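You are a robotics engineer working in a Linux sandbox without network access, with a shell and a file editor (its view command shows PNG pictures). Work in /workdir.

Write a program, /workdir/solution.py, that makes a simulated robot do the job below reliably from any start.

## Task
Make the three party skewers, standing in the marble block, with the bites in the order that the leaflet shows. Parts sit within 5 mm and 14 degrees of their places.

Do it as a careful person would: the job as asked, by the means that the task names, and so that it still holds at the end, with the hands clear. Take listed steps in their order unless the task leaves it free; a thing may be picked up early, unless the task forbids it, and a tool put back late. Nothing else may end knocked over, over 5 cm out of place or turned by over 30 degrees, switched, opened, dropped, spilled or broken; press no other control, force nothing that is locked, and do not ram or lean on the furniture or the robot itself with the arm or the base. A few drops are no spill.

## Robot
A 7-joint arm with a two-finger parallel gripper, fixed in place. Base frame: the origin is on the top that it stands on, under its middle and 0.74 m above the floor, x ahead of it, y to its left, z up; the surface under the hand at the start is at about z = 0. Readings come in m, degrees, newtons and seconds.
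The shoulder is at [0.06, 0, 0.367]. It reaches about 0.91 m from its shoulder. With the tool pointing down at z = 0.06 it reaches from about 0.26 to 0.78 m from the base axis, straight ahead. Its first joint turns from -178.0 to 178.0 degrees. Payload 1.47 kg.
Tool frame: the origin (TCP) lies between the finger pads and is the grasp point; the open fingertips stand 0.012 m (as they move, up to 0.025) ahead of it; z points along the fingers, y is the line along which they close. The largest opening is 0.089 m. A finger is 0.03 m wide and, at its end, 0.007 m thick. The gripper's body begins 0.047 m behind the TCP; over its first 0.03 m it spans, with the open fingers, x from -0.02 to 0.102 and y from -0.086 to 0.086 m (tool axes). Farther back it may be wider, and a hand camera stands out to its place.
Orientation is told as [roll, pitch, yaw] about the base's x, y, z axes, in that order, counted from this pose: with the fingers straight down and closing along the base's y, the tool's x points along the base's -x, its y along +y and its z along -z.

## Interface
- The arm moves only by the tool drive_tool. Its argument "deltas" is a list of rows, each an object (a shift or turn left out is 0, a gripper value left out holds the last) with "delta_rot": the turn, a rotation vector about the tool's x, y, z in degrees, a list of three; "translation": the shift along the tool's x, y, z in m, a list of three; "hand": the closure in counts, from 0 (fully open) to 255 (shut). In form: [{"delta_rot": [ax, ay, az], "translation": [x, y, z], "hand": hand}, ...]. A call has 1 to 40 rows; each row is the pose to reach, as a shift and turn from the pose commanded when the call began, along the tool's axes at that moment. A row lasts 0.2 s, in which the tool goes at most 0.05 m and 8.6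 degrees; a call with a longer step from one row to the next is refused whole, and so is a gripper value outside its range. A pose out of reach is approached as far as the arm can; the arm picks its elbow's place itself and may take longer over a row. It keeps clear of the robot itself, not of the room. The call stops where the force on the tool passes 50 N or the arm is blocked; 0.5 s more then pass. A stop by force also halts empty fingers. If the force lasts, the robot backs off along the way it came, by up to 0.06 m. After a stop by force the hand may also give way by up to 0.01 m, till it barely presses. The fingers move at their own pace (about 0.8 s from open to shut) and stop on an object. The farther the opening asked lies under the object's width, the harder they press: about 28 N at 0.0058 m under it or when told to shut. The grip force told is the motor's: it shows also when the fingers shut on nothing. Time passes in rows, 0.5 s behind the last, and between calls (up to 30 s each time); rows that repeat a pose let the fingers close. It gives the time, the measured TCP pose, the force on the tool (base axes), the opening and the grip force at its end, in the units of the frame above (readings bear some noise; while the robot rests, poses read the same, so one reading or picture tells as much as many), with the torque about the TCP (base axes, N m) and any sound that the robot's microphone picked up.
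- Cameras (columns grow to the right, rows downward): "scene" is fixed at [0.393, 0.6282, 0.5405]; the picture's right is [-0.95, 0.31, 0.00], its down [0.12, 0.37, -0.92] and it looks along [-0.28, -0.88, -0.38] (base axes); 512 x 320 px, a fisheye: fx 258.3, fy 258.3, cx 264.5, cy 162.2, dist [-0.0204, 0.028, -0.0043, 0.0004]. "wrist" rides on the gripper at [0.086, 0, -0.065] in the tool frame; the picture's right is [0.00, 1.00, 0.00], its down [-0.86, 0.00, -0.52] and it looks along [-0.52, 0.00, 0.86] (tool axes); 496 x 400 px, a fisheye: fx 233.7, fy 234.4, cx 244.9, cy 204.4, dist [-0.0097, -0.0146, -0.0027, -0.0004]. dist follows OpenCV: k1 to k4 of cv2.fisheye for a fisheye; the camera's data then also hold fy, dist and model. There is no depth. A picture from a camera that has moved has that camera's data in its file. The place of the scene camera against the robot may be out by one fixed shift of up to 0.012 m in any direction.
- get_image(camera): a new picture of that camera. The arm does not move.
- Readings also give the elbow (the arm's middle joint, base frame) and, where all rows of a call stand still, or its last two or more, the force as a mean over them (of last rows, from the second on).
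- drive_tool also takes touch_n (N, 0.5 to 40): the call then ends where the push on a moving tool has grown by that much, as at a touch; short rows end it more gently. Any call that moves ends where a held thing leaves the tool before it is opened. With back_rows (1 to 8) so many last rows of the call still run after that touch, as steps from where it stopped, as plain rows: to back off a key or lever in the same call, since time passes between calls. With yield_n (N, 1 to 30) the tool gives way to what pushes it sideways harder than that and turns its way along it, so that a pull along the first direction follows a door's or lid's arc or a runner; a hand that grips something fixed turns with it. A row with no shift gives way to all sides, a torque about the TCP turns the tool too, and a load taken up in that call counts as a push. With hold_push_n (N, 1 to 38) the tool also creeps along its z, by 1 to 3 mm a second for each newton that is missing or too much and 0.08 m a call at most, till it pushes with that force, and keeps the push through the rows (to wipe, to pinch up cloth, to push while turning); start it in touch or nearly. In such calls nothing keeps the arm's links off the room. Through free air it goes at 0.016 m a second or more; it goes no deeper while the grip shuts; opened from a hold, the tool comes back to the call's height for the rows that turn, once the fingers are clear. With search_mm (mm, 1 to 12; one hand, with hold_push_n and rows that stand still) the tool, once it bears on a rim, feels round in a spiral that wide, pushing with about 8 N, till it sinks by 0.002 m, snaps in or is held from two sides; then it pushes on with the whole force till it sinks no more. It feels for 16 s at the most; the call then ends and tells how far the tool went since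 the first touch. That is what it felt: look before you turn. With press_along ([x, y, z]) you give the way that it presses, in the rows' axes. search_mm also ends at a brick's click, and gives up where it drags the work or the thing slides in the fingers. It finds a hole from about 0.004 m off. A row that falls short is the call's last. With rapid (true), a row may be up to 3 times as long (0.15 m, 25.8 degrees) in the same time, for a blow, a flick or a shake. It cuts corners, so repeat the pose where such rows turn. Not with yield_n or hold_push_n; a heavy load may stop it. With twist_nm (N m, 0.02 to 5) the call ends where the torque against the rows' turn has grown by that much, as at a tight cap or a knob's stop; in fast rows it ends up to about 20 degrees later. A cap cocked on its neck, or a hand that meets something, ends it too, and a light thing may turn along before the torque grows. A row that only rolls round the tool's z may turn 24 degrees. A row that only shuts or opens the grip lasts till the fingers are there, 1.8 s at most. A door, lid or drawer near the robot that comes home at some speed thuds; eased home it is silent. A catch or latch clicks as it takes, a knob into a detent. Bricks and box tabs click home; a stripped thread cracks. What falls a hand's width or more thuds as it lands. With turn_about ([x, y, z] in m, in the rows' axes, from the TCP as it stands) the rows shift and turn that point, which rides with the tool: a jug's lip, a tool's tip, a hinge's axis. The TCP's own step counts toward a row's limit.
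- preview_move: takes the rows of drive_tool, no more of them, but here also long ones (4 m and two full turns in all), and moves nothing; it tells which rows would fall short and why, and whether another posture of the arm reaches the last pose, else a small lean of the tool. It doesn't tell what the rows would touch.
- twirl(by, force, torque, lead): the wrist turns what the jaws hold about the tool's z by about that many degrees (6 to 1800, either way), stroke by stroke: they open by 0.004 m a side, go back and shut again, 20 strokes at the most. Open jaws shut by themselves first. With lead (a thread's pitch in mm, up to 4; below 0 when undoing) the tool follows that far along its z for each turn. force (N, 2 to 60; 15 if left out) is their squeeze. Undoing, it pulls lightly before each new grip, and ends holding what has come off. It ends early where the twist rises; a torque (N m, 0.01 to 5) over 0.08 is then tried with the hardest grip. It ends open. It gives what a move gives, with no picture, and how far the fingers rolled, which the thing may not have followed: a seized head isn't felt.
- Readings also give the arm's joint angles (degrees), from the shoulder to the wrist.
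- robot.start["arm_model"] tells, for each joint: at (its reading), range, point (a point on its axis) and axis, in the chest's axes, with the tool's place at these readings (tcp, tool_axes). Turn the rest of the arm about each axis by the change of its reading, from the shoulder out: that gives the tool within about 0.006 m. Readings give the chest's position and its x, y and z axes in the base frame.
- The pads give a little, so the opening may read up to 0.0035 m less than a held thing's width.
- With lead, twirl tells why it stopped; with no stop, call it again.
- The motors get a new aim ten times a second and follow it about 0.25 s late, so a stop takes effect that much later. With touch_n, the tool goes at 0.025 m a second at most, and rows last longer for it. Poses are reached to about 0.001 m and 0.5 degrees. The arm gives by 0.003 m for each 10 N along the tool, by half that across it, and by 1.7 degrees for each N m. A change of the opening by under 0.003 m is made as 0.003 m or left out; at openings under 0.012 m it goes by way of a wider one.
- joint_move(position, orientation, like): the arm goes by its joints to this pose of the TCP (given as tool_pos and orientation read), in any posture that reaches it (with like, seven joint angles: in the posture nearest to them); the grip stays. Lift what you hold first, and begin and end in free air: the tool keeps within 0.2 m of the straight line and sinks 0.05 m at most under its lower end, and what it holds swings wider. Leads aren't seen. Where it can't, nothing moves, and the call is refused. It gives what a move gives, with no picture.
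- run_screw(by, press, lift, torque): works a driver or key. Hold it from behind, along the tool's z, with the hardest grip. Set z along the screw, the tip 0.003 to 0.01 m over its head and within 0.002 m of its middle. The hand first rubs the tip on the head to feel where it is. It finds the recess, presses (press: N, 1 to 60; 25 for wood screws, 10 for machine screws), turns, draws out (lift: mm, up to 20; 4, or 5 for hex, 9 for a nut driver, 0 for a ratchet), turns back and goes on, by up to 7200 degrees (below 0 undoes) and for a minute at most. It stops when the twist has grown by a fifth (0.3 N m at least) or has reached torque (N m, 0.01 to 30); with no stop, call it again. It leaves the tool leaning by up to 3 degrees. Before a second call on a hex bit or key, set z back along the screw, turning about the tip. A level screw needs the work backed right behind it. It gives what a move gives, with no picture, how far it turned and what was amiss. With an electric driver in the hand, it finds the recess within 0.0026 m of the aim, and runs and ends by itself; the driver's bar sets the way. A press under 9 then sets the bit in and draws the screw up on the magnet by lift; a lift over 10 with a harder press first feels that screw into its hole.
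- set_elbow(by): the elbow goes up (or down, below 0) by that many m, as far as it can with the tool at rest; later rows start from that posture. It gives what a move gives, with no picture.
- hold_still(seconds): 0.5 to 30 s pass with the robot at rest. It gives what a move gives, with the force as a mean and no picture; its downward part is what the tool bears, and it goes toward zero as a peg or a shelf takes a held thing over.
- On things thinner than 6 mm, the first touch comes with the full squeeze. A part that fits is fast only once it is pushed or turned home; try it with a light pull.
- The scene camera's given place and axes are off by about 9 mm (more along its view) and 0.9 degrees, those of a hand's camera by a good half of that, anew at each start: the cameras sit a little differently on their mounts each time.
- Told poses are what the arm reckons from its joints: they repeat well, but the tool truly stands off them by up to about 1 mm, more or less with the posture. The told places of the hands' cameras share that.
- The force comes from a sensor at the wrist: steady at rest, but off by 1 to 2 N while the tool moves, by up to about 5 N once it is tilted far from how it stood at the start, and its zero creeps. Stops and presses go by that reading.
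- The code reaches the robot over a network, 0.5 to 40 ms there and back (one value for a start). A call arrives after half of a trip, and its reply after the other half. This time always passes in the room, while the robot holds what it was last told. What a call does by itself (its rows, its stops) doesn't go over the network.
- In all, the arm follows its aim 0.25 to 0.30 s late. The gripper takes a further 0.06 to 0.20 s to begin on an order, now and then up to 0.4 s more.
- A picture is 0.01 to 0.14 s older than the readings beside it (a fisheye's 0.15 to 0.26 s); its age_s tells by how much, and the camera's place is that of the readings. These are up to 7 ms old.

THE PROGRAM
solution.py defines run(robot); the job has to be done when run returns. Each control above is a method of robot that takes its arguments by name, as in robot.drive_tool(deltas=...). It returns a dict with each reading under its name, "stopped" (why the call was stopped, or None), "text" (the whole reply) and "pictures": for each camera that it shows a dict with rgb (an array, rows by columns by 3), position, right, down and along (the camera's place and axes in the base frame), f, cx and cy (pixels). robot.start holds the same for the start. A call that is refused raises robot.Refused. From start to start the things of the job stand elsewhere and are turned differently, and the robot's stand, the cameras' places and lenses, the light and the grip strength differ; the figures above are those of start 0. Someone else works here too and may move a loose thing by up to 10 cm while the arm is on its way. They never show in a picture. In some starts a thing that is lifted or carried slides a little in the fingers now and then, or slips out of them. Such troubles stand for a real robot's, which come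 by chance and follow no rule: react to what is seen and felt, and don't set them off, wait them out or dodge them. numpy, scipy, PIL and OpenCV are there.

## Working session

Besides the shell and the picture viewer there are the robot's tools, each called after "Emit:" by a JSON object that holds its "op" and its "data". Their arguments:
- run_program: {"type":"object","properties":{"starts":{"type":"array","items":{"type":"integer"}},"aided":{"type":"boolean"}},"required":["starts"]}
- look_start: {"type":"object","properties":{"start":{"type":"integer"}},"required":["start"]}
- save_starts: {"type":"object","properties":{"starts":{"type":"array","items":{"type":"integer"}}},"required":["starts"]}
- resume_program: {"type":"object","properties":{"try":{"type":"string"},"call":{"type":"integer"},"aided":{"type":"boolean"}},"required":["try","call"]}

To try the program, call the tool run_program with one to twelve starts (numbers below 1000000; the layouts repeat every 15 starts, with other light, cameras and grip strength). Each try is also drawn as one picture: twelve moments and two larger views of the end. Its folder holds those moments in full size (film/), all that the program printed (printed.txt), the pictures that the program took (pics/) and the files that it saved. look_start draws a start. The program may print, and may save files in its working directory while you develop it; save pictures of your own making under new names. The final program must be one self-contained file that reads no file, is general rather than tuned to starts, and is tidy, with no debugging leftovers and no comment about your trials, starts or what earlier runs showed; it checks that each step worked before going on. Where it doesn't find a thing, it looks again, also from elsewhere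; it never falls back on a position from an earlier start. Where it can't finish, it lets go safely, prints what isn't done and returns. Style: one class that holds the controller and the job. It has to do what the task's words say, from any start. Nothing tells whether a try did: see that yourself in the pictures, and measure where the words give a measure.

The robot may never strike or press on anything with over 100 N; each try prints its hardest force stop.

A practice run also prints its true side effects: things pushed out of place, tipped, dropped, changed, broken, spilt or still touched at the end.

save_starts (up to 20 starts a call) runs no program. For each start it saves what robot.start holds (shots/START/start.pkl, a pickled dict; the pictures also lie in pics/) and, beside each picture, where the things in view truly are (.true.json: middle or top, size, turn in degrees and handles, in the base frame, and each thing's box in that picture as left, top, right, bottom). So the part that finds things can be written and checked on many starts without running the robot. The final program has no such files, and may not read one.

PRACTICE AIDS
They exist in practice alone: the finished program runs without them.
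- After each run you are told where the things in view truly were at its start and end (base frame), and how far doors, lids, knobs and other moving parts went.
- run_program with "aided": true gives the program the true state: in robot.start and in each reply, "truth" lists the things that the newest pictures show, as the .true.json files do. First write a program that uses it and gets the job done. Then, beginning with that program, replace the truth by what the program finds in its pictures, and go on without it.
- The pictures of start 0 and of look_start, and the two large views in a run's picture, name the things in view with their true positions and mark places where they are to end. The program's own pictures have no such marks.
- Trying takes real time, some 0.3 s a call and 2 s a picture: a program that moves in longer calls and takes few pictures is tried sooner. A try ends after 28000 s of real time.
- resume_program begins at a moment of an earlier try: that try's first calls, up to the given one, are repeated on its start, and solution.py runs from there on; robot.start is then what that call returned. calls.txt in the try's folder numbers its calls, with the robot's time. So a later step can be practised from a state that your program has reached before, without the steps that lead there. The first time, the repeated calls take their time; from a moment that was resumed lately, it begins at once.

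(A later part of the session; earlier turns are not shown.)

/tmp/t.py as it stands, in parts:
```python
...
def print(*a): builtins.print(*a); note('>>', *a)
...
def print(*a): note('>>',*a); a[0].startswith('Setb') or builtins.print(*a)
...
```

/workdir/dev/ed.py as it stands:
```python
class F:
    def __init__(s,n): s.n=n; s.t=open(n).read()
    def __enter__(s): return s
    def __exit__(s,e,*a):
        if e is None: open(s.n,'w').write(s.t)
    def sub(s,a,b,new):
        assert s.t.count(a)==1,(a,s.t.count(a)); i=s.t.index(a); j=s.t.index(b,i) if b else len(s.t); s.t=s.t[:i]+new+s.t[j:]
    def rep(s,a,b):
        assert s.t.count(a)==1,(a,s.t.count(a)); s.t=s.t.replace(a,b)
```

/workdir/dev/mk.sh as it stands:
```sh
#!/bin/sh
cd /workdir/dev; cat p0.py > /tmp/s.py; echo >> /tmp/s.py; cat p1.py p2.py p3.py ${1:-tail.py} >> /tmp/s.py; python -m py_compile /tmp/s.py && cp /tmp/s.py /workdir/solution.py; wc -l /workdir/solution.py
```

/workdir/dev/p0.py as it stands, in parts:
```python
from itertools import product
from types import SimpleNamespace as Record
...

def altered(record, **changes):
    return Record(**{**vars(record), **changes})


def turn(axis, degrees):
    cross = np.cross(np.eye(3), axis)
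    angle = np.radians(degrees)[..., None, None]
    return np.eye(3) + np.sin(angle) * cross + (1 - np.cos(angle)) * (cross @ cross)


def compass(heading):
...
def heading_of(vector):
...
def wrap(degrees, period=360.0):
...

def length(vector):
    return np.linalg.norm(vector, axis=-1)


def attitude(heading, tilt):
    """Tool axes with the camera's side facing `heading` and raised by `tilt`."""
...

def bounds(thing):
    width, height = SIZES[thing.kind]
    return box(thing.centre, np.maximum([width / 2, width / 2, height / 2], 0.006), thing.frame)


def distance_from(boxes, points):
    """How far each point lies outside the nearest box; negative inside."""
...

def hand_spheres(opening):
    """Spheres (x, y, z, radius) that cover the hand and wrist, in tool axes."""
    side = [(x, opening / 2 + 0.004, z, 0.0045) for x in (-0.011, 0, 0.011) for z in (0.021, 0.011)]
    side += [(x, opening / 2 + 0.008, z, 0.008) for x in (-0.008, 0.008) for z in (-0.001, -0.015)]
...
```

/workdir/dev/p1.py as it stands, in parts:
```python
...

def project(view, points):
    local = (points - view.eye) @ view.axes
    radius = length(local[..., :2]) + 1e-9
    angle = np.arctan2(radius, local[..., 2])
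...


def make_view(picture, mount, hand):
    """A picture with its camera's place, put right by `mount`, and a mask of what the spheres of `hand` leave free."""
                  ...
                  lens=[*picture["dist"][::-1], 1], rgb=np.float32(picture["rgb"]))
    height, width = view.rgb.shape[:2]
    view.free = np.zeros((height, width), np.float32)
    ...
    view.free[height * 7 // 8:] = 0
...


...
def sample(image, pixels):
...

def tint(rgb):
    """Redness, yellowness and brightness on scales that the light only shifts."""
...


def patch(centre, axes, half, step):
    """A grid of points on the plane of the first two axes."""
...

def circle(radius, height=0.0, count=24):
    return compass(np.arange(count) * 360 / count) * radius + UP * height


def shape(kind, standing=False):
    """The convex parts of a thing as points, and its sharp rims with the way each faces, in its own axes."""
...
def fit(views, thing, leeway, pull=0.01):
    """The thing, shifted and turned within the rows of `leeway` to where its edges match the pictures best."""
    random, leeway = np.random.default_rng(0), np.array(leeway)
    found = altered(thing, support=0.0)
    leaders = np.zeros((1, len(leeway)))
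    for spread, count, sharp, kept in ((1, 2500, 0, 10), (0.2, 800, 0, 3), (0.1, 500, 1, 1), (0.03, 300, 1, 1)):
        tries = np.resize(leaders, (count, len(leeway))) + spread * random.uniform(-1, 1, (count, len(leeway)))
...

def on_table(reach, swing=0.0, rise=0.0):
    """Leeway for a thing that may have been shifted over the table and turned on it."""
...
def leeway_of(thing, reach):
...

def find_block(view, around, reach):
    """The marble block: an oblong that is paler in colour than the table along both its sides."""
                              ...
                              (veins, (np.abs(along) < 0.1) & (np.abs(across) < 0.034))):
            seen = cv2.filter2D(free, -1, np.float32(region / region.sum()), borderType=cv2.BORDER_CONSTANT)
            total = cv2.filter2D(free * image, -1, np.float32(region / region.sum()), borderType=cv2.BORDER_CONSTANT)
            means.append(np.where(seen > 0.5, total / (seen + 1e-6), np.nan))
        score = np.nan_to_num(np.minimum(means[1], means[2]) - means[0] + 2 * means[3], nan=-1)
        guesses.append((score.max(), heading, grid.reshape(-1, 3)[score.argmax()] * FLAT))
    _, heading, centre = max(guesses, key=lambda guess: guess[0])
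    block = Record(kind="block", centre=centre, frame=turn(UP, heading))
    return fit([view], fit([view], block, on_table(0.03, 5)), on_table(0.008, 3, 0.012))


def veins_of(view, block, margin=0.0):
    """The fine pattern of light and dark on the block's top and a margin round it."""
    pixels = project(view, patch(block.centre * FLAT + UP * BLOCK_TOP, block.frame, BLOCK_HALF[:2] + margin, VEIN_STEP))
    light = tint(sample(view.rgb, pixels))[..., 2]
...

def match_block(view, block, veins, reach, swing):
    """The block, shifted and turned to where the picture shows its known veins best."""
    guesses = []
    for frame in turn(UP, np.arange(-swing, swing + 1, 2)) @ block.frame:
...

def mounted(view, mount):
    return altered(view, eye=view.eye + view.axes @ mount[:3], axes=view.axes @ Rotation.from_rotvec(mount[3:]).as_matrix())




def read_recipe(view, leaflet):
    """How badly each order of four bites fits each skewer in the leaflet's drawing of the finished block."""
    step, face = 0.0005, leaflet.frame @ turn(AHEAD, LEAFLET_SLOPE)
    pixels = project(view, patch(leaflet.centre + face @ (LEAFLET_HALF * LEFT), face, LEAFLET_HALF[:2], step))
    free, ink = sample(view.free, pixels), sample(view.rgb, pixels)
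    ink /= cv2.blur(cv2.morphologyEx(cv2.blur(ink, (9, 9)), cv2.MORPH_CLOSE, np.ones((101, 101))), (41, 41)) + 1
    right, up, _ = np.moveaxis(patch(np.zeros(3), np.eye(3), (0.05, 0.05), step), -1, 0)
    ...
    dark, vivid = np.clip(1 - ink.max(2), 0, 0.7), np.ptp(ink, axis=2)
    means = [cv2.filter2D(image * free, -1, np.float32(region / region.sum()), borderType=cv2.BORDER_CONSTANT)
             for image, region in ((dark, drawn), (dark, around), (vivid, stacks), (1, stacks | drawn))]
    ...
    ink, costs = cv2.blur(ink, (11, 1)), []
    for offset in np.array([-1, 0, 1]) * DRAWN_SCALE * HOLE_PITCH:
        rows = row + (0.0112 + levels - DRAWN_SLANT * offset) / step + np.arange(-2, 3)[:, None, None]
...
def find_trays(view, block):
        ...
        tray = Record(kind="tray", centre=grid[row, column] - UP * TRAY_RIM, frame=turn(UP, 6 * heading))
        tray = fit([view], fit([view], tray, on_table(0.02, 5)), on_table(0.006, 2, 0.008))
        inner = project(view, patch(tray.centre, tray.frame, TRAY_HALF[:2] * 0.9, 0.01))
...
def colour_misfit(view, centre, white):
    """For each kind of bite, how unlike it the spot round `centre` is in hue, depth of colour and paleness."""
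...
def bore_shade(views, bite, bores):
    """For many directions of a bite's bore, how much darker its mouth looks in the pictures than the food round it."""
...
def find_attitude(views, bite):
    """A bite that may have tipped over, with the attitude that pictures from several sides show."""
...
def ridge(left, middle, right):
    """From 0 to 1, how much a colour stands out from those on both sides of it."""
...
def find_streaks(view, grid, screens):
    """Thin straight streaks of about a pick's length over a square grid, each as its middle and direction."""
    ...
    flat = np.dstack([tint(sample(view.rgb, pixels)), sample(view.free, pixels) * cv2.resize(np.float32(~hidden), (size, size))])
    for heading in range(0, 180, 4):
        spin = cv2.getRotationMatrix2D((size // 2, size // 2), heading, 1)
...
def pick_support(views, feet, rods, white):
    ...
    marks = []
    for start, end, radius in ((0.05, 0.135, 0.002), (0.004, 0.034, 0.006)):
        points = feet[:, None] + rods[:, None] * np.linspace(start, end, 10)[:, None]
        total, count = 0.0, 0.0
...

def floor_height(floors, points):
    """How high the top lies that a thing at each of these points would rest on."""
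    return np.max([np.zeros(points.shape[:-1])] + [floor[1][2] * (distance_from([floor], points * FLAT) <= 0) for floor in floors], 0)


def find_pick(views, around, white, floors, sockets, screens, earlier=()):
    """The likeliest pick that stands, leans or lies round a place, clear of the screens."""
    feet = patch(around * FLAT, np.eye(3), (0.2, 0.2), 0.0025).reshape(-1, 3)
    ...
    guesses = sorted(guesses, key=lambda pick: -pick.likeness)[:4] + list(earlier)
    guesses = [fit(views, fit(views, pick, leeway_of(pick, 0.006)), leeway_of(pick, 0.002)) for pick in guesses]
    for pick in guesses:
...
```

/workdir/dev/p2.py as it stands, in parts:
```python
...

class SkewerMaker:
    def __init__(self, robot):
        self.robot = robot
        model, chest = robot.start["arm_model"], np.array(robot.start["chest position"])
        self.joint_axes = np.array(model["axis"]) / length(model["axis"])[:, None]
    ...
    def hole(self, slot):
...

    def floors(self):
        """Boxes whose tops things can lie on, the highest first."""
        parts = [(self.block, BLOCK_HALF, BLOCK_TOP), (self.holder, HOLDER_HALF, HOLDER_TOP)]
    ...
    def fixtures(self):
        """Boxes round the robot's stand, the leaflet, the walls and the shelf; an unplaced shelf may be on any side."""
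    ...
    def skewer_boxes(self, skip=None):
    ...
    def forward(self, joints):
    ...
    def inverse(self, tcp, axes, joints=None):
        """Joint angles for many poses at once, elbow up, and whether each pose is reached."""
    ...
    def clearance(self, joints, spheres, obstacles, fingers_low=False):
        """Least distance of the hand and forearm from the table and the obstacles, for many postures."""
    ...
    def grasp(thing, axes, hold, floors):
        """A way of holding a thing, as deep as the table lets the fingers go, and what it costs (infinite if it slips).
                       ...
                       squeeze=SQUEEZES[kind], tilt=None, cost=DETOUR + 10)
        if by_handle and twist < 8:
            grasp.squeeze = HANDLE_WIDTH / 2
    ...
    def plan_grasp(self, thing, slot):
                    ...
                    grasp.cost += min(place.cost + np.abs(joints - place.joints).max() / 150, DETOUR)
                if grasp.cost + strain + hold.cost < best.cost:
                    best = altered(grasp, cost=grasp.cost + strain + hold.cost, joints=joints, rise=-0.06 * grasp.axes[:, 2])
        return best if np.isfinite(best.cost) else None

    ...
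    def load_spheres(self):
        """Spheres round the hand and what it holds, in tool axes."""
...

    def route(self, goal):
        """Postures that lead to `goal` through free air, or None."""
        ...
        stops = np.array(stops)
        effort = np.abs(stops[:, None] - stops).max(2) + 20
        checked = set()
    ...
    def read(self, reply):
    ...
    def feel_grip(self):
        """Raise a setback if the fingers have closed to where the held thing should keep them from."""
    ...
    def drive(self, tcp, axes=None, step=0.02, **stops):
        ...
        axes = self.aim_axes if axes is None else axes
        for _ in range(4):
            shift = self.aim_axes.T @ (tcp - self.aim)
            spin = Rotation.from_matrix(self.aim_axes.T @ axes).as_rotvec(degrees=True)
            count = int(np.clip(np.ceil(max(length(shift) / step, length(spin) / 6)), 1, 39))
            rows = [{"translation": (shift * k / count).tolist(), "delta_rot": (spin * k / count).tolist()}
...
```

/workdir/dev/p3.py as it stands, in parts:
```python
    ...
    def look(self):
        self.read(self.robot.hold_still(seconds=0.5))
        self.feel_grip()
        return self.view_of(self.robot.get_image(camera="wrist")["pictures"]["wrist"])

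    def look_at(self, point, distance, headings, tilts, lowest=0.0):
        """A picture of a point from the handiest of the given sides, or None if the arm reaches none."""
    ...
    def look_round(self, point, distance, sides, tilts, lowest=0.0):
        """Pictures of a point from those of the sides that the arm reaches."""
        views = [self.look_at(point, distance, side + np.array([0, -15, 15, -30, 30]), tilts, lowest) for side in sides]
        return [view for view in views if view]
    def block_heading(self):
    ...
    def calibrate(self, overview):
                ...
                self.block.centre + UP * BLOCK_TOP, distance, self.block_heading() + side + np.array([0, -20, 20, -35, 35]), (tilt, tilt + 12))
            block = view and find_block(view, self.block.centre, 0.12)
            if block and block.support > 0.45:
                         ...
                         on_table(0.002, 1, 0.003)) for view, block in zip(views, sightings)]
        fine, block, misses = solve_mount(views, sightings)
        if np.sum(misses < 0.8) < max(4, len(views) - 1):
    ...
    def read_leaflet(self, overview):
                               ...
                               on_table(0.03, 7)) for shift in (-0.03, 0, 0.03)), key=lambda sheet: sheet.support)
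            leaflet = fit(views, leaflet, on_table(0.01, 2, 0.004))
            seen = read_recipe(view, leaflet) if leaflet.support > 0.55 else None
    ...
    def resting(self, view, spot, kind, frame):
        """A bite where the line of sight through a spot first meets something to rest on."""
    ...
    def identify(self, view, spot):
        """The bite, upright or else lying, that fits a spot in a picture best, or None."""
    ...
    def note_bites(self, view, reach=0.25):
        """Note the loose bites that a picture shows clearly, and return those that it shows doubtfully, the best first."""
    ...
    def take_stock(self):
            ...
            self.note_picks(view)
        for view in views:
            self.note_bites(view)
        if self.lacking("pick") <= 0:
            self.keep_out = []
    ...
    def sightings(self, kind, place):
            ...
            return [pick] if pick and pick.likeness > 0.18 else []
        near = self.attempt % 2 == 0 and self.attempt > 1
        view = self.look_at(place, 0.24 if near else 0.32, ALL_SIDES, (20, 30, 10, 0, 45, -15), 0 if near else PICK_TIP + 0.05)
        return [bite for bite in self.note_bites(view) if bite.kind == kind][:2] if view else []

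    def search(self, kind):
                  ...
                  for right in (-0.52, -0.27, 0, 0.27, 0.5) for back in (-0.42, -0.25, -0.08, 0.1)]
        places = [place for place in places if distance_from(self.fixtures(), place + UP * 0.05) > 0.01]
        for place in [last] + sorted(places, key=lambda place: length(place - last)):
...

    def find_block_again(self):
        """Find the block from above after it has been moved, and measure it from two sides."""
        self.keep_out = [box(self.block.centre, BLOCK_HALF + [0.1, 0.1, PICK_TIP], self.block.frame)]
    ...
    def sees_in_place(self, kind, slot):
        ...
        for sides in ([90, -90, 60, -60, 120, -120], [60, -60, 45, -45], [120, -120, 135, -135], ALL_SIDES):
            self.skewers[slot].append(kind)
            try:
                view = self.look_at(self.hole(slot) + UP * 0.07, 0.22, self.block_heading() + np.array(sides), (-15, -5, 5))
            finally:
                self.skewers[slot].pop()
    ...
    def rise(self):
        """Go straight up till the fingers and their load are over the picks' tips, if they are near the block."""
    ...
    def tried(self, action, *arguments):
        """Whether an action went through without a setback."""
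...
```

```bash
cd /workdir/dev && python - <<'E'
from ed import F
with F('p0.py') as f:
    f.sub("from itertools import product","def altered(",'''"""Makes three party skewers in the marble block, with the bites in the order that the leaflet shows.

All seeing is done with the wrist camera, whose place on the hand is first measured against the block. Things are found
by their colour and measured by fitting their outlines to the edges in the pictures. The picks are stood in the block,
then the bites are threaded on layer by layer, and each is checked in a picture. What has been moved or has slipped out
of the fingers is searched for and taken up again.

Lengths are in metres and angles in degrees, in the base frame unless tool axes are named. A thing is a record with
its `kind`, its `centre` and its `frame`, a matrix whose columns are its own axes.
"""
from itertools import product
from types import SimpleNamespace as Record

import cv2
import numpy as np
from scipy.optimize import least_squares
from scipy.sparse.csgraph import dijkstra
from scipy.spatial.transform import Rotation

AHEAD, LEFT, UP = np.eye(3)
FLAT = np.array([1.0, 1.0, 0.0])
ALL_SIDES = np.arange(0, 360, 30)

# The hand, in tool axes, and the heights that it works at.
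TOOL_DOWN = np.diag([-1.0, 1.0, -1.0])
FULL_OPENING, FINGERTIP, FINGER_HALF_WIDTH, PALM = 0.0887, 0.025, 0.015, -0.047
CAMERA_IN_TOOL = np.array([0.086, 0.0, -0.065])
CAMERA_SIGHT = np.array([-0.516, 0.0, 0.857])
SURVEY_HEIGHT, HIGHEST = 0.33, 0.35

# The kit. A size is a width and a height.
TRAY_HALF = np.array([0.11, 0.14, 0.0])
TRAY_FLOOR, TRAY_RIM = 0.004, 0.011
HOLDER_HALF = np.array([0.085, 0.015, 0.0])
HOLDER_TOP, HOLDER_PITCH = 0.018, 0.06
BLOCK_HALF = np.array([0.105, 0.0375, 0.016])
BLOCK_TOP, VEIN_STEP = 0.032, 0.001
HOLE_PITCH, HOLE_RADIUS, HOLE_FLOOR = 0.0702, 0.0064, 0.008
PICK_LENGTH, GUARD_TOP, HANDLE_WIDTH = 0.14, 0.04, 0.012
PICK_TIP = HOLE_FLOOR + PICK_LENGTH
PICK_RISES = np.array([-6, 0, 6, 12, 19, 27, 35, 43, 51, 59, 66, 73, 80, 87])
SIZES = {"cheddar": (0.023, 0.020), "salami": (0.030, 0.016), "cucumber": (0.033, 0.016),
         "tomato": (0.028, 0.023), "mozzarella": (0.028, 0.022), "olive": (0.021, 0.021),
         "pick": (0.004, PICK_LENGTH)}
BORES = {"cheddar": 0.0065, "salami": 0.0075, "cucumber": 0.0075, "tomato": 0.008, "mozzarella": 0.008, "olive": 0.008}
ROUND = ("tomato", "mozzarella", "olive")

# Colours: a tray's redness and yellowness against the table, and each bite's hue, depth of colour and paleness.
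TRAY_TINT = np.array([-0.23, -0.31])
COLOURS = {"cheddar": (20, 1.65, 0.1), "salami": (3, 0.72, 0.15), "cucumber": (93, 1.0, 0.66),
           "tomato": (2, 1.35, 0.1), "mozzarella": (41, 0.5, 1.35), "olive": (68, 0.28, 0.15)}
CUCUMBER_RIND = (100, 0.08, 0.04)

# The leaflet, its drawing of the finished block, and the inks of the bites there as parts of the paper's white.
LEAFLET_HALF = np.array([0.21, 0.15, 0.0])
LEAFLET_SLOPE = 60.5
DRAWN_SCALE, DRAWN_SLANT = 0.4, 0.1
PRINTED = {"cheddar": (0.63, 0.36, 0.18), "salami": (0.38, 0.18, 0.17), "cucumber": (0.22, 0.26, 0.18),
           "tomato": (0.6, 0.19, 0.17), "mozzarella": (0.74, 0.72, 0.67), "olive": (0.37, 0.35, 0.19)}
ORDERS = list(product(PRINTED, repeat=4))

# The opening to ask for, so that a thing is held and not dented.
SQUEEZES = {"cheddar": 0.0205, "salami": 0.0267, "cucumber": 0.0292, "tomato": 0.0229, "mozzarella": 0.0227,
            "olive": 0.0169, "pick": 0.0}

# Ways to hold a thing: how far off its middle (across the fingers, along its axis), how much wider the fingers open,
# how far they reach below it, and what the planner charges for it. The tilts of a thing in the hand have charges too,
# and so has the detour of setting it down to take it afresh.
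GRASP_LEANS = (30, 0, 38, 10, 20, -10, -20, -30, -38, 50, -50, 60)
BITE_HOLDS = [Record(across=across, along=0, play=play, dip=dip, cost=cost) for across, play, dip, cost in (
    (None, 0.014, 0.02, 0), (0, 0.009, 0.02, 9), (0.007, 0.008, 0.02, 12), (-0.007, 0.008, 0.02, 12),
    (0.011, 0.006, 0.02, 20), (-0.011, 0.006, 0.02, 20), (None, 0.006, 0.009, 20), (0, 0.006, 0.003, 22))]
PICK_HOLDS = [Record(across=0, along=along, play=play, dip=dip, cost=cost) for along, play, dip, cost in (
    (0.042, 0.02, 0.02, 0), (0.008, 0.02, 0.02, 5), (0.042, 0.011, 0.02, 12), (0.025, 0.011, 0.02, 12),
    (-0.005, 0.016, 0.02, 12), (0.042, 0.011, 0.006, 18), (0.02, 0.011, 0.006, 20), (-0.054, 0.012, 0.02, 0),
    (-0.048, 0.008, 0.003, 8))]
BITE_TILTS = {-60: 14, -38: 6, -30: 4, -20: 5, -10: 7, 0: 7, 10: 6, 20: 3, 30: 0, 38: 1, 50: 5, 60: 7, 78: 12}
PICK_TILTS = {-60: 14, -35: 6, -20: 3, -10: 1.5, 0: 0, 10: 0.5, 20: 1.5, 30: 2.5, 60: 7, 90: 14}
DETOUR = 30

# The steps by which a hole or a tip is felt for, and how often a thing is tried.
PROBES = [(0, 0), (1, 0), (-1, 0), (0, 1), (0, -1), (1, 1), (-1, -1), (1, -1), (-1, 1), (2, 0), (-2, 0)]
ATTEMPTS = 12


# Geometry

''')
    f.t=f.t.rstrip('\n')+'\n\n'
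with F('p1.py') as f:
    f.rep("\n\n\n\n\ndef read_recipe","\n\n\ndef read_recipe")
    f.t=f.t.rstrip('\n')+'\n'
with F('p2.py') as f: f.t=f.t.rstrip('\n')+'\n\n'
E
./mk.sh; awk 'length>120 {print FILENAME":"FNR": "$0}' p0.py p1.py p2.py p3.py
```

```text
1498 /workdir/solution.py
p1.py:14:     view = Record(eye=picture["position"] + told.apply(mount[:3]), axes=(told * Rotation.from_rotvec(mount[3:])).as_matrix(),
p1.py:22:         cv2.circle(view.free, np.int32(pixel).tolist(), int(2 + view.focus[0] * sphere[3] / length(sphere[:3] - view.eye)), 0, -1)
p1.py:83:     rims = [(circle(bore, half), UP), (circle(bore, -half), -UP)] + ([] if kind in ROUND else [(rings[0], -UP), (rings[1], UP)])
p1.py:94:         loops.append(points[cv2.convexHull(np.float32(local[:, :2] / np.maximum(local[:, 2:], 0.01)), returnPoints=False)[:, 0]])
p1.py:193:     return np.tanh(12 * (cv2.GaussianBlur(light, (0, 0), 1) - cv2.GaussianBlur(light, (0, 0), 4))) * sample(view.free, pixels)
p1.py:202:         guesses.append(altered(block, centre=block.centre + frame @ [right, down, 0], frame=frame, likeness=scores.max()))
p1.py:207:     """The camera's true place on the hand and the block's on the table, and how far each sighting is off them, in pixels."""
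p1.py:220:     return guess[:6], Record(kind="block", centre=guess[6:9] * FLAT, frame=turn(UP, guess[8])), length(misses(guess)).mean(1)
p1.py:224:     return altered(view, eye=view.eye + view.axes @ mount[:3], axes=view.axes @ Rotation.from_rotvec(mount[3:]).as_matrix())
p1.py:237:     stacks = (np.abs(wrap(right, DRAWN_SCALE * HOLE_PITCH)) < 0.004) & (np.abs(right) < 0.04) & (np.abs(up - 0.027) < 0.015)
p1.py:278:         scores.append(cv2.filter2D(blue, -1, np.float32(inside / inside.sum() - ring / ring.sum()), borderType=cv2.BORDER_CONSTANT))
p1.py:301:     misfits = {kind: length((seen - [hue, np.log(depth), pale]) / [8, 0.3, 0.25]) for kind, (hue, depth, pale) in COLOURS.items()}
p1.py:315:     contrast = np.sort([length(inner - np.roll(outer, np.int32(np.round(shift[:2] / step)), (0, 1))) for shift in circle(0.024, count=10)], 0)[1]
p1.py:327:         inner, outer = (project(view, mouths[:, None] + circle(radius, count=12) @ frames.swapaxes(1, 2)) for radius in (0.0015, 0.006))
p1.py:362:     hidden = distance_from(screens, grid[::6, ::6] + (view.eye - grid[::6, ::6]) * np.linspace(0, 0.6, 12)[:, None, None, None]).min(0) < 0.004
p1.py:363:     flat = np.dstack([tint(sample(view.rgb, pixels)), sample(view.free, pixels) * cv2.resize(np.float32(~hidden), (size, size))])
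p1.py:372:             streaks.append((line[row, column], grid[size // 2, size // 2] + turn(UP, heading) @ offset, compass(heading)))
p1.py:381:     """For many picks, given by their handles' ends and directions, how clearly the pictures show rod and brown handle."""
p1.py:393:             total = total + (shown * (brown * (0.3 + ridge(*colours)) if marks else (1 - brown / 2) * ridge(*colours))).sum(1)
p1.py:401:     return np.max([np.zeros(points.shape[:-1])] + [floor[1][2] * (distance_from([floor], points * FLAT) <= 0) for floor in floors], 0)
p1.py:411:         for middle, along in find_streaks(view, patch(around * FLAT + UP * 0.012, np.eye(3), (0.27, 0.27), 0.0015), screens):
p1.py:413:             feet = view.eye + sights * ((floor_height(floors, view.eye + sights) + 0.006 - view.eye[2]) / sights[:, 2])[:, None]
p2.py:39:         found = [self.holder.centre + self.holder.frame[:, 0] * HOLDER_PITCH * socket + UP * TRAY_FLOOR for socket in (-1, 0, 1)]
p2.py:49:         return [box(tray.centre + tray.frame @ (side * way * (TRAY_HALF - 0.004)), TRAY_HALF * (1 - way) + 0.004 * way + UP * TRAY_RIM, tray.frame)
p2.py:135:             strain += (posture[:, 4] / 80) ** 2 + (posture[:, 2] / 20) ** 2 + (np.maximum(55 - posture[:, 3], 0) / 20) ** 2
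p2.py:170:         grasp = Record(axes=axes, grip=[across, 0, depth] - axes.T @ thing.frame[:, 2] * hold.along, opening=width + hold.play,
p2.py:176:             grasp.tilt, grasp.cost = tilt, twist / 2 + np.interp(tilt, list(tilts), list(tilts.values()), DETOUR, DETOUR)
p2.py:183:         if depth > FINGERTIP + 0.0005 and (kind != "pick" or dip < 0.004 or abs(rise[0]) * FINGER_HALF_WIDTH > dip + 0.003):
p2.py:192:             grasps = [self.grasp(thing, axes, hold, floors) for axes in attitude(headings, lean) if hold.cost + 2 < best.cost]
p2.py:206:                     best = altered(grasp, cost=grasp.cost + strain + hold.cost, joints=joints, rise=-0.06 * grasp.axes[:, 2])
p2.py:217:         awkward = np.abs(length((spots - self.shoulder) * FLAT) - 0.42) * 20 + 200 * np.maximum(0.055 - space, 0) + 3 * (spots[:, 2] == 0)
p2.py:241:             return np.vstack([spheres, [(*(held.grip + held.in_hand[:, 2] * h), 0.009) for h in np.arange(-0.061, 0.07, 0.015)]])
p2.py:254:                                for lift, pull in ((0.05, 0), (0.1, 0), (0.16, 0), (0.03, 0.3), (0.1, 0.3), (0.16, 0.5), (0.25, 1))])
p2.py:255:             joints, reached = self.inverse(places, np.tile(axes[end], (len(places), 1, 1)), np.tile(ends[end], (len(places), 1)))
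p2.py:262:         stops += [middle + [0, lean, 0, bend, 0, 180 + lean - bend, 0] for lean, bend in ((5, 140), (-10, 130), (-5, 115))]
p2.py:353:                 self.read(self.robot.joint_move(position=tcp.tolist(), orientation=orientation.tolist(), like=joints.tolist()))
p3.py:21:         screens = [screen for screen in self.fixtures() + self.floors() + self.skewer_boxes() if distance_from([screen], point) > 0.005]
p3.py:41:         self.block = Record(kind="block", centre=block.centre * FLAT, frame=block.frame @ turn(UP, 180 if about_face else 0))
p3.py:49:                 view = self.look_at(spot * FLAT, 0.4, heading_of(-self.axes[:, 1]) + swing + np.array([0, -20, 20]), (10,), SURVEY_HEIGHT) or view
p3.py:74:         for side, tilt, distance in ((None, 0, 0), (270, 0, 0.2), (270, 35, 0.17), (180, 15, 0.2), (90, 0, 0.2), (90, -25, 0.2), (0, 15, 0.2)):
p3.py:76:                 self.block.centre + UP * BLOCK_TOP, distance, self.block_heading() + side + np.array([0, -20, 20, -35, 35]), (tilt, tilt + 12))
p3.py:86:         sightings = [fit([view], fit([view], Record(kind="block", centre=block.centre * FLAT, frame=block.frame), on_table(0.015, 2)),
p3.py:100:             view = self.look_at(panel, distance, heading_of(self.leaflet.frame[:, 0]) + side + np.array([0, -15, 15, -30, 30]), (-20, -10))
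p3.py:104:             leaflet = max((fit(views, altered(self.leaflet, centre=self.leaflet.centre + self.leaflet.frame[:, 0] * shift),
p3.py:136:                 bite.likeness = bite.support - 0.05 * colour_misfit(view, bite.centre + UP * 0.005, self.white)[kind] - lean / 1500
p3.py:143:         """Note the loose bites that a picture shows clearly, and return those that it shows doubtfully, the best first."""
p3.py:144:         screens = self.fixtures() + self.skewer_boxes() + [bounds(thing) for thing in self.loose if thing.kind == "pick"]
p3.py:147:             bite = self.identify(view, spot) if distance_from(screens, np.linspace(spot, view.eye, 80)).min() > 0 else None
p3.py:183:         self.trays = [fit([view], fit([view], tray, on_table(0.03, 4)), on_table(0.005, 1)) for view, tray in zip(views, self.trays)]
p3.py:212:             views = self.look_round(place + UP * 0.03, 0.3, heading_of(self.shoulder - place) + np.array([-60, 60, 180]), (-5, 5), 0.225)
p3.py:216:         view = self.look_at(place, 0.24 if near else 0.32, ALL_SIDES, (20, 30, 10, 0, 45, -15), 0 if near else PICK_TIP + 0.05)
p3.py:231:         places = [self.leaflet.centre * FLAT + self.leaflet.frame @ [right, back, 0] + self.random.uniform(-0.05, 0.05, 3) * FLAT
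p3.py:250:         if found is None or any(other is not thing and length(other.centre - found.centre) < 0.01 for other in self.loose):
p3.py:278:         views = [view] + self.look_round(found.centre, 0.18, heading_of(found.frame[:, 0]) + np.arange(0, 360, 90), (-25, -15, -5, 5))
p3.py:281:             found = fit(views, self.resting(view, found.centre, found.kind, turn(UP, heading_of(found.frame[:, 1]))), on_table(0.003, 30))
p3.py:282:         return views, found if found.support > (0.3 if bore_shade(views, found, found.frame[None, :, 2])[0] > 0.25 else 0.45) else None
p3.py:294:         views = [self.look_at(self.block.centre + UP * BLOCK_TOP, 0.25, self.block_heading() + side + np.array([0, -20, 20]), (0, 10, 20))
p3.py:307:                 view = self.look_at(self.hole(slot) + UP * 0.07, 0.22, self.block_heading() + np.array(sides), (-15, -5, 5))
p3.py:337:         return length(thing.centre - self.block.centre) + out_of_reach + 0.1 * max(self.attempt - 2, 0) * self.random.random()
p3.py:372:             self.held = altered(thing, grip=self.axes.T @ (thing.centre - self.tcp) * [1, 0, 1], squeeze=plan.squeeze, tilt=tilt,
p3.py:504:             print(f"Skewer {slot + 1}: " + (f"not done, it lacks {', '.join(missing)}" if missing else ", ".join(order[1:])))
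```

```bash
cd /workdir/dev && cp p0.py p1.py p2.py p3.py old/ && python - <<'E'
from ed import F
with F('p0.py') as f:
    f.rep('''def length(vector):''','''def fan(heading, *spreads):
    """A heading, and those that lie the given angles to either side of it."""
    return heading + np.r_[0, np.outer(spreads, [-1, 1]).ravel()]


def length(vector):''')
    f.rep('''def turn(axis, degrees):
''','''def turn(axis, degrees):
    """The rotation about a unit axis, for one angle or many."""
''')
    f.rep('''def bounds(thing):''','''def block_at(centre, frame):
    return Record(kind="block", centre=centre * FLAT, frame=frame)


def bounds(thing):''')
    f.rep('''def hand_spheres(opening):''','''def floor_height(floors, points):
    """How high the top lies that a thing at each of these points would rest on."""
    tops = [floor[1][2] * (distance_from([floor], points * FLAT) <= 0) for floor in floors]
    return np.max([np.zeros(points.shape[:-1])] + tops, 0)


def hand_spheres(opening):''')
with F('p1.py') as f:
    f.sub("def floor_height(","def find_pick(","")
    f.rep('''def project(view, points):
''','''def project(view, points):
    """The pixels at which the fisheye shows the points."""
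''')
    f.sub('''    view = Record(eye=picture["position"] + told''','''    height, width = view.rgb''','''    view = Record(eye=np.array(picture["position"]), axes=told.as_matrix(), rgb=np.float32(picture["rgb"]),
                  focus=np.array([picture["f"], picture["fy"]]), middle=np.array([picture["cx"], picture["cy"]]),
                  lens=[*picture["dist"][::-1], 1])
    view = mounted(view, mount)
''')
    f.rep('''        cv2.circle(view.free, np.int32(pixel).tolist(), int(2 + view.focus[0] * sphere[3] / length(sphere[:3] - view.eye)), 0, -1)
''','''        radius = 2 + view.focus[0] * sphere[3] / length(sphere[:3] - view.eye)
        cv2.circle(view.free, np.int32(pixel).tolist(), int(radius), 0, -1)
''')
    f.sub("def mounted(view, mount):","def read_recipe","")
    f.rep("def make_view(",'''def mounted(view, mount):
    """The view with its camera shifted and turned, in the camera's own axes."""
    spin = Rotation.from_rotvec(mount[3:]).as_matrix()
    return altered(view, eye=view.eye + view.axes @ mount[:3], axes=view.axes @ spin)


def make_view(''')
    f.rep('''def tint(rgb):''','''def mean_over(image, region):
    """For each pixel, the image's mean over a region round it."""
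    return cv2.filter2D(image, -1, np.float32(region / region.sum()), borderType=cv2.BORDER_CONSTANT)


def tint(rgb):''')
    f.rep("def circle(radius, height","# Outlines\n\ndef circle(radius, height")
    f.rep('''    rims = [(circle(bore, half), UP), (circle(bore, -half), -UP)] + ([] if kind in ROUND else [(rings[0], -UP), (rings[1], UP)])
    return [np.vstack(rings)], rims
''','''    rims = [(circle(bore, half), UP), (circle(bore, -half), -UP)]
    return [np.vstack(rings)], rims + ([] if kind in ROUND else [(rings[0], -UP), (rings[1], UP)])
''')
    f.rep('''        loops.append(points[cv2.convexHull(np.float32(local[:, :2] / np.maximum(local[:, 2:], 0.01)), returnPoints=False)[:, 0]])
''','''        hull = cv2.convexHull(np.float32(local[:, :2] / np.maximum(local[:, 2:], 0.01)), returnPoints=False)
        loops.append(points[hull[:, 0]])
''')
    f.rep('''    """The thing, shifted and turned within the rows of `leeway` to where its edges match the pictures best."""
''','''    """The thing, shifted and turned within the rows of `leeway` to where its edges match the pictures best.

    Its `support` tells, from 0 to 1, how much of its outline the pictures show there.
    """
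''')
    f.rep('''def on_table(reach''','''def fit_twice(views, thing, coarse, fine):
    return fit(views, fit(views, thing, coarse), fine)


def on_table(reach''')
    f.rep("def find_block(view","# Finding things\n\ndef find_block(view")
    f.rep('''            seen = cv2.filter2D(free, -1, np.float32(region / region.sum()), borderType=cv2.BORDER_CONSTANT)
            total = cv2.filter2D(free * image, -1, np.float32(region / region.sum()), borderType=cv2.BORDER_CONSTANT)
            means.append(np.where(seen > 0.5, total / (seen + 1e-6), np.nan))
''','''            seen = mean_over(free, region)
            means.append(np.where(seen > 0.5, mean_over(free * image, region) / (seen + 1e-6), np.nan))
''')
    f.rep('''    block = Record(kind="block", centre=centre, frame=turn(UP, heading))
    return fit([view], fit([view], block, on_table(0.03, 5)), on_table(0.008, 3, 0.012))
''','''    return fit_twice([view], block_at(centre, turn(UP, heading)), on_table(0.03, 5), on_table(0.008, 3, 0.012))
''')
    f.sub('''    pixels = project(view, patch(block.centre * FLAT + UP * BLOCK_TOP''','''\n\ndef match_block''','''    top = patch(block.centre * FLAT + UP * BLOCK_TOP, block.frame, BLOCK_HALF[:2] + margin, VEIN_STEP)
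    pixels = project(view, top)
    light = tint(sample(view.rgb, pixels))[..., 2]
    detail = cv2.GaussianBlur(light, (0, 0), 1) - cv2.GaussianBlur(light, (0, 0), 4)
    return np.tanh(12 * detail) * sample(view.free, pixels)
''')
    f.rep('''        guesses.append(altered(block, centre=block.centre + frame @ [right, down, 0], frame=frame, likeness=scores.max()))
''','''        centre = block.centre + frame @ [right, down, 0]
        guesses.append(altered(block, centre=centre, frame=frame, likeness=scores.max()))
''')
    f.rep('''The camera's true place on the hand and the block's on the table, and how far each sighting is off them, in pixels.''','''The camera's true place on the hand and the block's on the table, and how many pixels each sighting is off.''')
    f.rep('''Record(kind="block", centre=guess[6:9] * FLAT, frame=turn(UP, guess[8]))''','''block_at(guess[6:9], turn(UP, guess[8]))''')
    f.rep('''    stacks = (np.abs(wrap(right, DRAWN_SCALE * HOLE_PITCH)) < 0.004) & (np.abs(right) < 0.04) & (np.abs(up - 0.027) < 0.015)
''','''    pitch = DRAWN_SCALE * HOLE_PITCH
    stacks = (np.abs(wrap(right, pitch)) < 0.004) & (np.abs(right) < 0.04) & (np.abs(up - 0.027) < 0.015)
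''')
    f.rep("np.array([-1, 0, 1]) * DRAWN_SCALE * HOLE_PITCH:","(-pitch, 0, pitch):")
    f.rep("cv2.filter2D(image * free, -1, np.float32(region / region.sum()), borderType=cv2.BORDER_CONSTANT)","mean_over(image * free, region)")
    f.rep('''        scores.append(cv2.filter2D(blue, -1, np.float32(inside / inside.sum() - ring / ring.sum()), borderType=cv2.BORDER_CONSTANT))
''','''        scores.append(mean_over(blue, inside) - mean_over(blue, ring))
''')
    f.rep("fit([view], fit([view], tray, on_table(0.02, 5)), on_table(0.006, 2, 0.008))","fit_twice([view], tray, on_table(0.02, 5), on_table(0.006, 2, 0.008))")
    f.rep('''[8, 0.3, 0.25]) for kind, (hue''','''[8, 0.3, 0.25])
               for kind, (hue''')
    f.rep('''    contrast = np.sort([length(inner - np.roll(outer, np.int32(np.round(shift[:2] / step)), (0, 1))) for shift in circle(0.024, count=10)], 0)[1]
''','''    shifts = np.int32(np.round(circle(0.024, count=10)[:, :2] / step))
    contrast = np.sort([length(inner - np.roll(outer, shift, (0, 1))) for shift in shifts], 0)[1]
''')
    f.rep('''@ frames.swapaxes(1, 2)) for radius in (0.0015''','''@ frames.swapaxes(1, 2))
                        for radius in (0.0015''')
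    f.sub('''    hidden = distance_from(screens, grid[::6''','''    for heading in range(0, 180, 4)''','''    sights = np.linspace(grid[::6, ::6], 0.4 * grid[::6, ::6] + 0.6 * view.eye, 12)
    unscreened = cv2.resize(np.float32(distance_from(screens, sights).min(0) >= 0.004), (size, size))
    flat = np.dstack([tint(sample(view.rgb, pixels)), sample(view.free, pixels) * unscreened])
''')
    f.rep('''            streaks.append((line[row, column], grid[size // 2, size // 2] + turn(UP, heading) @ offset, compass(heading)))
''','''            middle = grid[size // 2, size // 2] + turn(UP, heading) @ offset
            streaks.append((line[row, column], middle, compass(heading)))
''')
    f.rep("For many picks, given by their handles' ends and directions, how clearly the pictures show rod and brown handle.","For many picks, given by their feet and directions, how clearly the pictures show rod and brown handle.")
    f.rep('''    for start, end, radius in ((0.05, 0.135, 0.002), (0.004, 0.034, 0.006)):
''','''    for handle, start, end, radius in ((False, 0.05, 0.135, 0.002), (True, 0.004, 0.034, 0.006)):
''')
    f.rep('''            total = total + (shown * (brown * (0.3 + ridge(*colours)) if marks else (1 - brown / 2) * ridge(*colours))).sum(1)
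            count = count + shown.sum(1)
''','''            fitting = brown * (0.3 + ridge(*colours)) if handle else (1 - brown / 2) * ridge(*colours)
            total, count = total + (shown * fitting).sum(1), count + shown.sum(1)
''')
    f.rep('''    for view in views:
        for middle, along in find_streaks(view, patch(around * FLAT + UP * 0.012, np.eye(3), (0.27, 0.27), 0.0015), screens):
''','''    grid = patch(around * FLAT + UP * 0.012, np.eye(3), (0.27, 0.27), 0.0015)
    for view in views:
        for middle, along in find_streaks(view, grid, screens):
''')
    f.rep('''            feet = view.eye + sights * ((floor_height(floors, view.eye + sights) + 0.006 - view.eye[2]) / sights[:, 2])[:, None]
''','''            heights = floor_height(floors, view.eye + sights) + HANDLE_WIDTH / 2
            feet = view.eye + sights * ((heights - view.eye[2]) / sights[:, 2])[:, None]
''')
    f.rep("fit(views, fit(views, pick, leeway_of(pick, 0.006)), leeway_of(pick, 0.002))","fit_twice(views, pick, leeway_of(pick, 0.006), leeway_of(pick, 0.002))")
with F('p2.py') as f:
    f.rep('''class SkewerMaker:
''','''class SkewerMaker:
    """The controller and the job: what is known of the room, how the arm gets about in it, and the steps."""

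''')
    f.sub("        found = [self.holder.centre + self.holder.frame[:, 0] * HOLDER_PITCH","\n    def floors",'''        middle, pitch = self.holder.centre + UP * TRAY_FLOOR, self.holder.frame[:, 0] * HOLDER_PITCH
        free = [self.hole(slot) + UP * HOLE_FLOOR for slot in range(3) if not self.skewers[slot]]
        return np.array([middle - pitch, middle, middle + pitch] + free)
''')
    f.rep('''(TRAY_HALF - 0.004)), TRAY_HALF * (1 - way)''','''(TRAY_HALF - 0.004)),
                    TRAY_HALF * (1 - way)''')
    f.rep('''            strain += (posture[:, 4] / 80) ** 2 + (posture[:, 2] / 20) ** 2 + (np.maximum(55 - posture[:, 3], 0) / 20) ** 2
            strain += 8 * (gap < 0.003)
''','''            strain += (posture[:, 4] / 80) ** 2 + (posture[:, 2] / 20) ** 2
            strain += (np.maximum(55 - posture[:, 3], 0) / 20) ** 2 + 8 * (gap < 0.003)
''')
    f.sub("        grasp = Record(axes=axes, grip=[across","        if by_handle and twist",'''        grasp = Record(axes=axes, grip=[across, 0, depth] - axes.T @ thing.frame[:, 2] * hold.along,
                       opening=width + hold.play, squeeze=SQUEEZES[kind], tilt=None, cost=DETOUR + 10)
''')
    f.rep('''            grasp.tilt, grasp.cost = tilt, twist / 2 + np.interp(tilt, list(tilts), list(tilts.values()), DETOUR, DETOUR)
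''','''            grasp.tilt = tilt
            grasp.cost = twist / 2 + np.interp(tilt, list(tilts), list(tilts.values()), DETOUR, DETOUR)
''')
    f.rep('''        if depth > FINGERTIP + 0.0005 and (kind != "pick" or dip < 0.004 or abs(rise[0]) * FINGER_HALF_WIDTH > dip + 0.003):
''','''        caught_aslant = kind == "pick" and dip >= 0.004 and abs(rise[0]) * FINGER_HALF_WIDTH <= dip + 0.003
        if depth > FINGERTIP + 0.0005 and not caught_aslant:
''')
    f.rep('''            grasps = [self.grasp(thing, axes, hold, floors) for axes in attitude(headings, lean) if hold.cost + 2 < best.cost]
            grasps = [grasp for grasp in grasps if grasp.cost + hold.cost + 2 < best.cost]
''','''            limit = best.cost - hold.cost - 2
            grasps = [self.grasp(thing, axes, hold, floors) for axes in attitude(headings, lean) if limit > 0]
            grasps = [grasp for grasp in grasps if grasp.cost < limit]
''')
    f.rep('''                if grasp.cost + strain + hold.cost < best.cost:
                    best = altered(grasp, cost=grasp.cost + strain + hold.cost, joints=joints, rise=-0.06 * grasp.axes[:, 2])
''','''                grasp.cost += strain + hold.cost
                if grasp.cost < best.cost:
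                    best = altered(grasp, joints=joints, rise=-0.06 * grasp.axes[:, 2])
''')
    f.rep('''* 20 + 200 * np.maximum(0.055 - space, 0) + 3 * (spots[:, 2] == 0)
''','''* 20
        awkward += 200 * np.maximum(0.055 - space, 0) + 3 * (spots[:, 2] == 0)
''')
    f.rep('''            return np.vstack([spheres, [(*(held.grip + held.in_hand[:, 2] * h), 0.009) for h in np.arange(-0.061, 0.07, 0.015)]])
''','''            rod = [(*(held.grip + held.in_hand[:, 2] * along), 0.009) for along in np.arange(-0.061, 0.07, 0.015)]
            return np.vstack([spheres, rod])
''')
    f.sub('''    def route(self, goal):''','''        effort = np.abs(stops''','''    def waypoints(self, ends):
        """Two postures, and others that a way between them might pass: higher, nearer the base or in between."""
        tcp, axes, _, _ = self.forward(ends)
        lifts, pulls = np.array([(0.05, 0), (0.1, 0), (0.16, 0), (0.03, 0.3), (0.1, 0.3), (0.16, 0.5), (0.25, 1)]).T
        stops = list(ends)
        for end, place, pose in zip(ends, tcp, axes):
            comfort = self.shoulder * FLAT + compass(heading_of(place - self.shoulder)) * 0.38 + UP * place[2]
            places = place + np.outer(pulls, comfort - place) + np.outer(np.minimum(lifts, HIGHEST - place[2]), UP)
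            joints, reached = self.inverse(places, np.tile(pose, (len(places), 1, 1)), np.tile(end, (len(places), 1)))
            stops += list(joints[reached])
        between = np.linspace(*ends, 5)[1:-1]
        places, poses, _, _ = self.forward(between)
        joints, reached = self.inverse(places * FLAT + np.linspace(*tcp, 5)[1:-1] * UP, poses, between)
        folded = [[0, lean, 0, bend, 0, 180 + lean - bend, 0] for lean, bend in ((5, 140), (-10, 130), (-5, 115))]
        return np.vstack([stops, joints[reached], ends.mean(0) * [1, 0, 0, 0, 0, 0, 1] + folded])

    def route(self, goal):
        """Postures that lead to `goal` through free air, or None."""
        spheres, obstacles = self.load_spheres(), self.obstacles()
        ends = np.array([self.joints, goal])
        tcp, end_gaps, stops = self.forward(ends)[0], self.clearance(ends, spheres, obstacles), self.waypoints(ends)
''')
    f.rep('''        try:
            for _ in range(4):
                self.read(self.robot.joint_move(position=tcp.tolist(), orientation=orientation.tolist(), like=joints.tolist()))
''','''        pose = {"position": tcp.tolist(), "orientation": orientation.tolist(), "like": joints.tolist()}
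        try:
            for _ in range(4):
                self.read(self.robot.joint_move(**pose))
''')
with F('p3.py') as f:
    f.rep('''        screens = [screen for screen in self.fixtures() + self.floors() + self.skewer_boxes() if distance_from([screen], point) > 0.005]
''','''        screens = self.fixtures() + self.floors() + self.skewer_boxes()
        screens = [screen for screen in screens if distance_from([screen], point) > 0.005]
''')
    f.rep("side + np.array([0, -15, 15, -30, 30]), tilts","fan(side, 15, 30), tilts")
    f.rep('''Record(kind="block", centre=block.centre * FLAT, frame=block.frame @ turn(UP, 180 if about_face else 0))''','''block_at(block.centre, block.frame @ turn(UP, 180 if about_face else 0))''')
    f.rep('''                view = self.look_at(spot * FLAT, 0.4, heading_of(-self.axes[:, 1]) + swing + np.array([0, -20, 20]), (10,), SURVEY_HEIGHT) or view
''','''                sides = fan(heading_of(-self.axes[:, 1]) + swing, 20)
                view = self.look_at(spot * FLAT, 0.4, sides, (10,), SURVEY_HEIGHT) or view
''')
    f.sub("        for side, tilt, distance in ((None, 0, 0)","            block = view and find_block",'''        stations = ((270, 0, 0.2), (270, 35, 0.17), (180, 15, 0.2), (90, 0, 0.2), (90, -25, 0.2), (0, 15, 0.2))
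        for side, tilt, distance in ((None, 0, 0), *stations):
            view = overview if side is None else self.look_at(
                self.block.centre + UP * BLOCK_TOP, distance, fan(self.block_heading() + side, 20, 35), (tilt, tilt + 12))
''')
    f.sub('''        sightings = [fit([view], fit([view], Record(kind="block"''','''        fine, block, misses''','''        sightings = [fit_twice([view], block_at(block.centre, block.frame), on_table(0.015, 2), on_table(0.002, 1, 0.003))
                     for view, block in zip(views, sightings)]
''')
    f.rep("heading_of(self.leaflet.frame[:, 0]) + side + np.array([0, -15, 15, -30, 30])","fan(heading_of(self.leaflet.frame[:, 0]) + side, 15, 30)")
    f.sub('''            leaflet = max((fit(views, altered(self.leaflet''','''            leaflet = fit(views, leaflet, on_table(0.01''','''            middles = [self.leaflet.centre + self.leaflet.frame[:, 0] * shift for shift in (-0.03, 0, 0.03)]
            guesses = [fit(views, altered(self.leaflet, centre=middle), on_table(0.03, 7)) for middle in middles]
            leaflet = max(guesses, key=lambda guess: guess.support)
''')
    f.rep('''                bite.likeness = bite.support - 0.05 * colour_misfit(view, bite.centre + UP * 0.005, self.white)[kind] - lean / 1500
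                bite.likeness -= 0.12 * (floor_height(solids, bite.centre) > 0)
''','''                misfit = colour_misfit(view, bite.centre + UP * 0.005, self.white)[kind]
                unusual = lean / 1500 + 0.12 * (floor_height(solids, bite.centre) > 0)
                bite.likeness = bite.support - 0.05 * misfit - unusual
''')
    f.rep("Note the loose bites that a picture shows clearly, and return those that it shows doubtfully, the best first.","Note the loose bites that a picture shows clearly, and return the doubtful ones, the best first.")
    f.rep('''        screens = self.fixtures() + self.skewer_boxes() + [bounds(thing) for thing in self.loose if thing.kind == "pick"]
        doubtful = []
''','''        picks = [bounds(thing) for thing in self.loose if thing.kind == "pick"]
        screens, doubtful = self.fixtures() + self.skewer_boxes() + picks, []
''')
    f.rep('''            bite = self.identify(view, spot) if distance_from(screens, np.linspace(spot, view.eye, 80)).min() > 0 else None
''','''            in_sight = distance_from(screens, np.linspace(spot, view.eye, 80)).min() > 0
            bite = self.identify(view, spot) if in_sight else None
''')
    f.rep('''        self.trays = [fit([view], fit([view], tray, on_table(0.03, 4)), on_table(0.005, 1)) for view, tray in zip(views, self.trays)]
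''','''        self.trays = [fit_twice([view], tray, on_table(0.03, 4), on_table(0.005, 1))
                      for view, tray in zip(views, self.trays)]
''')
    f.rep('''            views = self.look_round(place + UP * 0.03, 0.3, heading_of(self.shoulder - place) + np.array([-60, 60, 180]), (-5, 5), 0.225)
''','''            sides = heading_of(self.shoulder - place) + np.array([-60, 60, 180])
            views = self.look_round(place + UP * 0.03, 0.3, sides, (-5, 5), 0.225)
''')
    f.sub('''        near = self.attempt % 2''','''        return [bite for bite in self.note_bites(view)''','''        distance, lowest = (0.24, 0) if self.attempt > 1 and self.attempt % 2 == 0 else (0.32, PICK_TIP + 0.05)
        view = self.look_at(place, distance, ALL_SIDES, (20, 30, 10, 0, 45, -15), lowest)
''')
    f.sub('''        places = [self.leaflet.centre * FLAT + self.leaflet.frame @ [right''','''        places = [place for place in places if''','''        places = np.array(list(product((-0.52, -0.27, 0, 0.27, 0.5), (-0.42, -0.25, -0.08, 0.1), (0,))))
        places += self.random.uniform(-0.05, 0.05, places.shape)
        places = (self.leaflet.centre + places @ self.leaflet.frame.T) * FLAT
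''')
    f.rep('''        if found is None or any(other is not thing and length(other.centre - found.centre) < 0.01 for other in self.loose):
''','''        others = [other for other in self.loose if other is not thing]
        if found is None or any(length(other.centre - found.centre) < 0.01 for other in others):
''')
    f.sub('''        views = [view] + self.look_round(found.centre, 0.18''','''\n    def find_block_again''','''        sides = heading_of(found.frame[:, 0]) + np.arange(0, 360, 90)
        views = [view] + self.look_round(found.centre, 0.18, sides, (-25, -15, -5, 5))
        found = find_attitude(views, found)
        if abs(found.frame[2, 2]) > 0.96:
            level = turn(UP, heading_of(found.frame[:, 1]))
            found = fit(views, self.resting(view, found.centre, found.kind, level), on_table(0.003, 30))
        bore_seen = bore_shade(views, found, found.frame[None, :, 2])[0] > 0.25
        return views, found if found.support > (0.3 if bore_seen else 0.45) else None
''')
    f.rep('''        views = [self.look_at(self.block.centre + UP * BLOCK_TOP, 0.25, self.block_heading() + side + np.array([0, -20, 20]), (0, 10, 20))
''','''        views = [self.look_at(self.block.centre + UP * BLOCK_TOP, 0.25, fan(self.block_heading() + side, 20), (0, 10, 20))
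''')
    f.rep('''            self.skewers[slot].append(kind)
            try:
                view = self.look_at(self.hole(slot) + UP * 0.07, 0.22, self.block_heading() + np.array(sides), (-15, -5, 5))
''','''            headings = self.block_heading() + np.array(sides)
            self.skewers[slot].append(kind)
            try:
                view = self.look_at(self.hole(slot) + UP * 0.07, 0.22, headings, (-15, -5, 5))
''')
    f.rep('''        return length(thing.centre - self.block.centre) + out_of_reach + 0.1 * max(self.attempt - 2, 0) * self.random.random()
''','''        chance = 0.1 * max(self.attempt - 2, 0) * self.random.random()
        return length(thing.centre - self.block.centre) + out_of_reach + chance
''')
    f.sub('''            self.held = altered(thing, grip=''','''            self.feel_grip()
        except Setback''','''            self.held = altered(thing, squeeze=plan.squeeze, tilt=tilt, taken_with=axes,
                                grip=self.axes.T @ (thing.centre - self.tcp) * [1, 0, 1],
                                in_hand=axes.T @ thing.frame if tilt is None else attitude(0, tilt).T)
''')
    f.rep('''            print(f"Skewer {slot + 1}: " + (f"not done, it lacks {', '.join(missing)}" if missing else ", ".join(order[1:])))''','''            state = f"not done, it lacks {', '.join(missing)}" if missing else ", ".join(order[1:])
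            print(f"Skewer {slot + 1}: {state}")''')
E
./mk.sh; awk 'length>120 {print FILENAME":"FNR": "$0}' p0.py p1.py p2.py p3.py
```

```text
1569 /workdir/solution.py
p3.py:79:                 self.block.centre + UP * BLOCK_TOP, distance, fan(self.block_heading() + side, 20, 35), (tilt, tilt + 12))
p3.py:89:         sightings = [fit_twice([view], block_at(block.centre, block.frame), on_table(0.015, 2), on_table(0.002, 1, 0.003))
p3.py:307:         views = [self.look_at(self.block.centre + UP * BLOCK_TOP, 0.25, fan(self.block_heading() + side, 20), (0, 10, 20))
```

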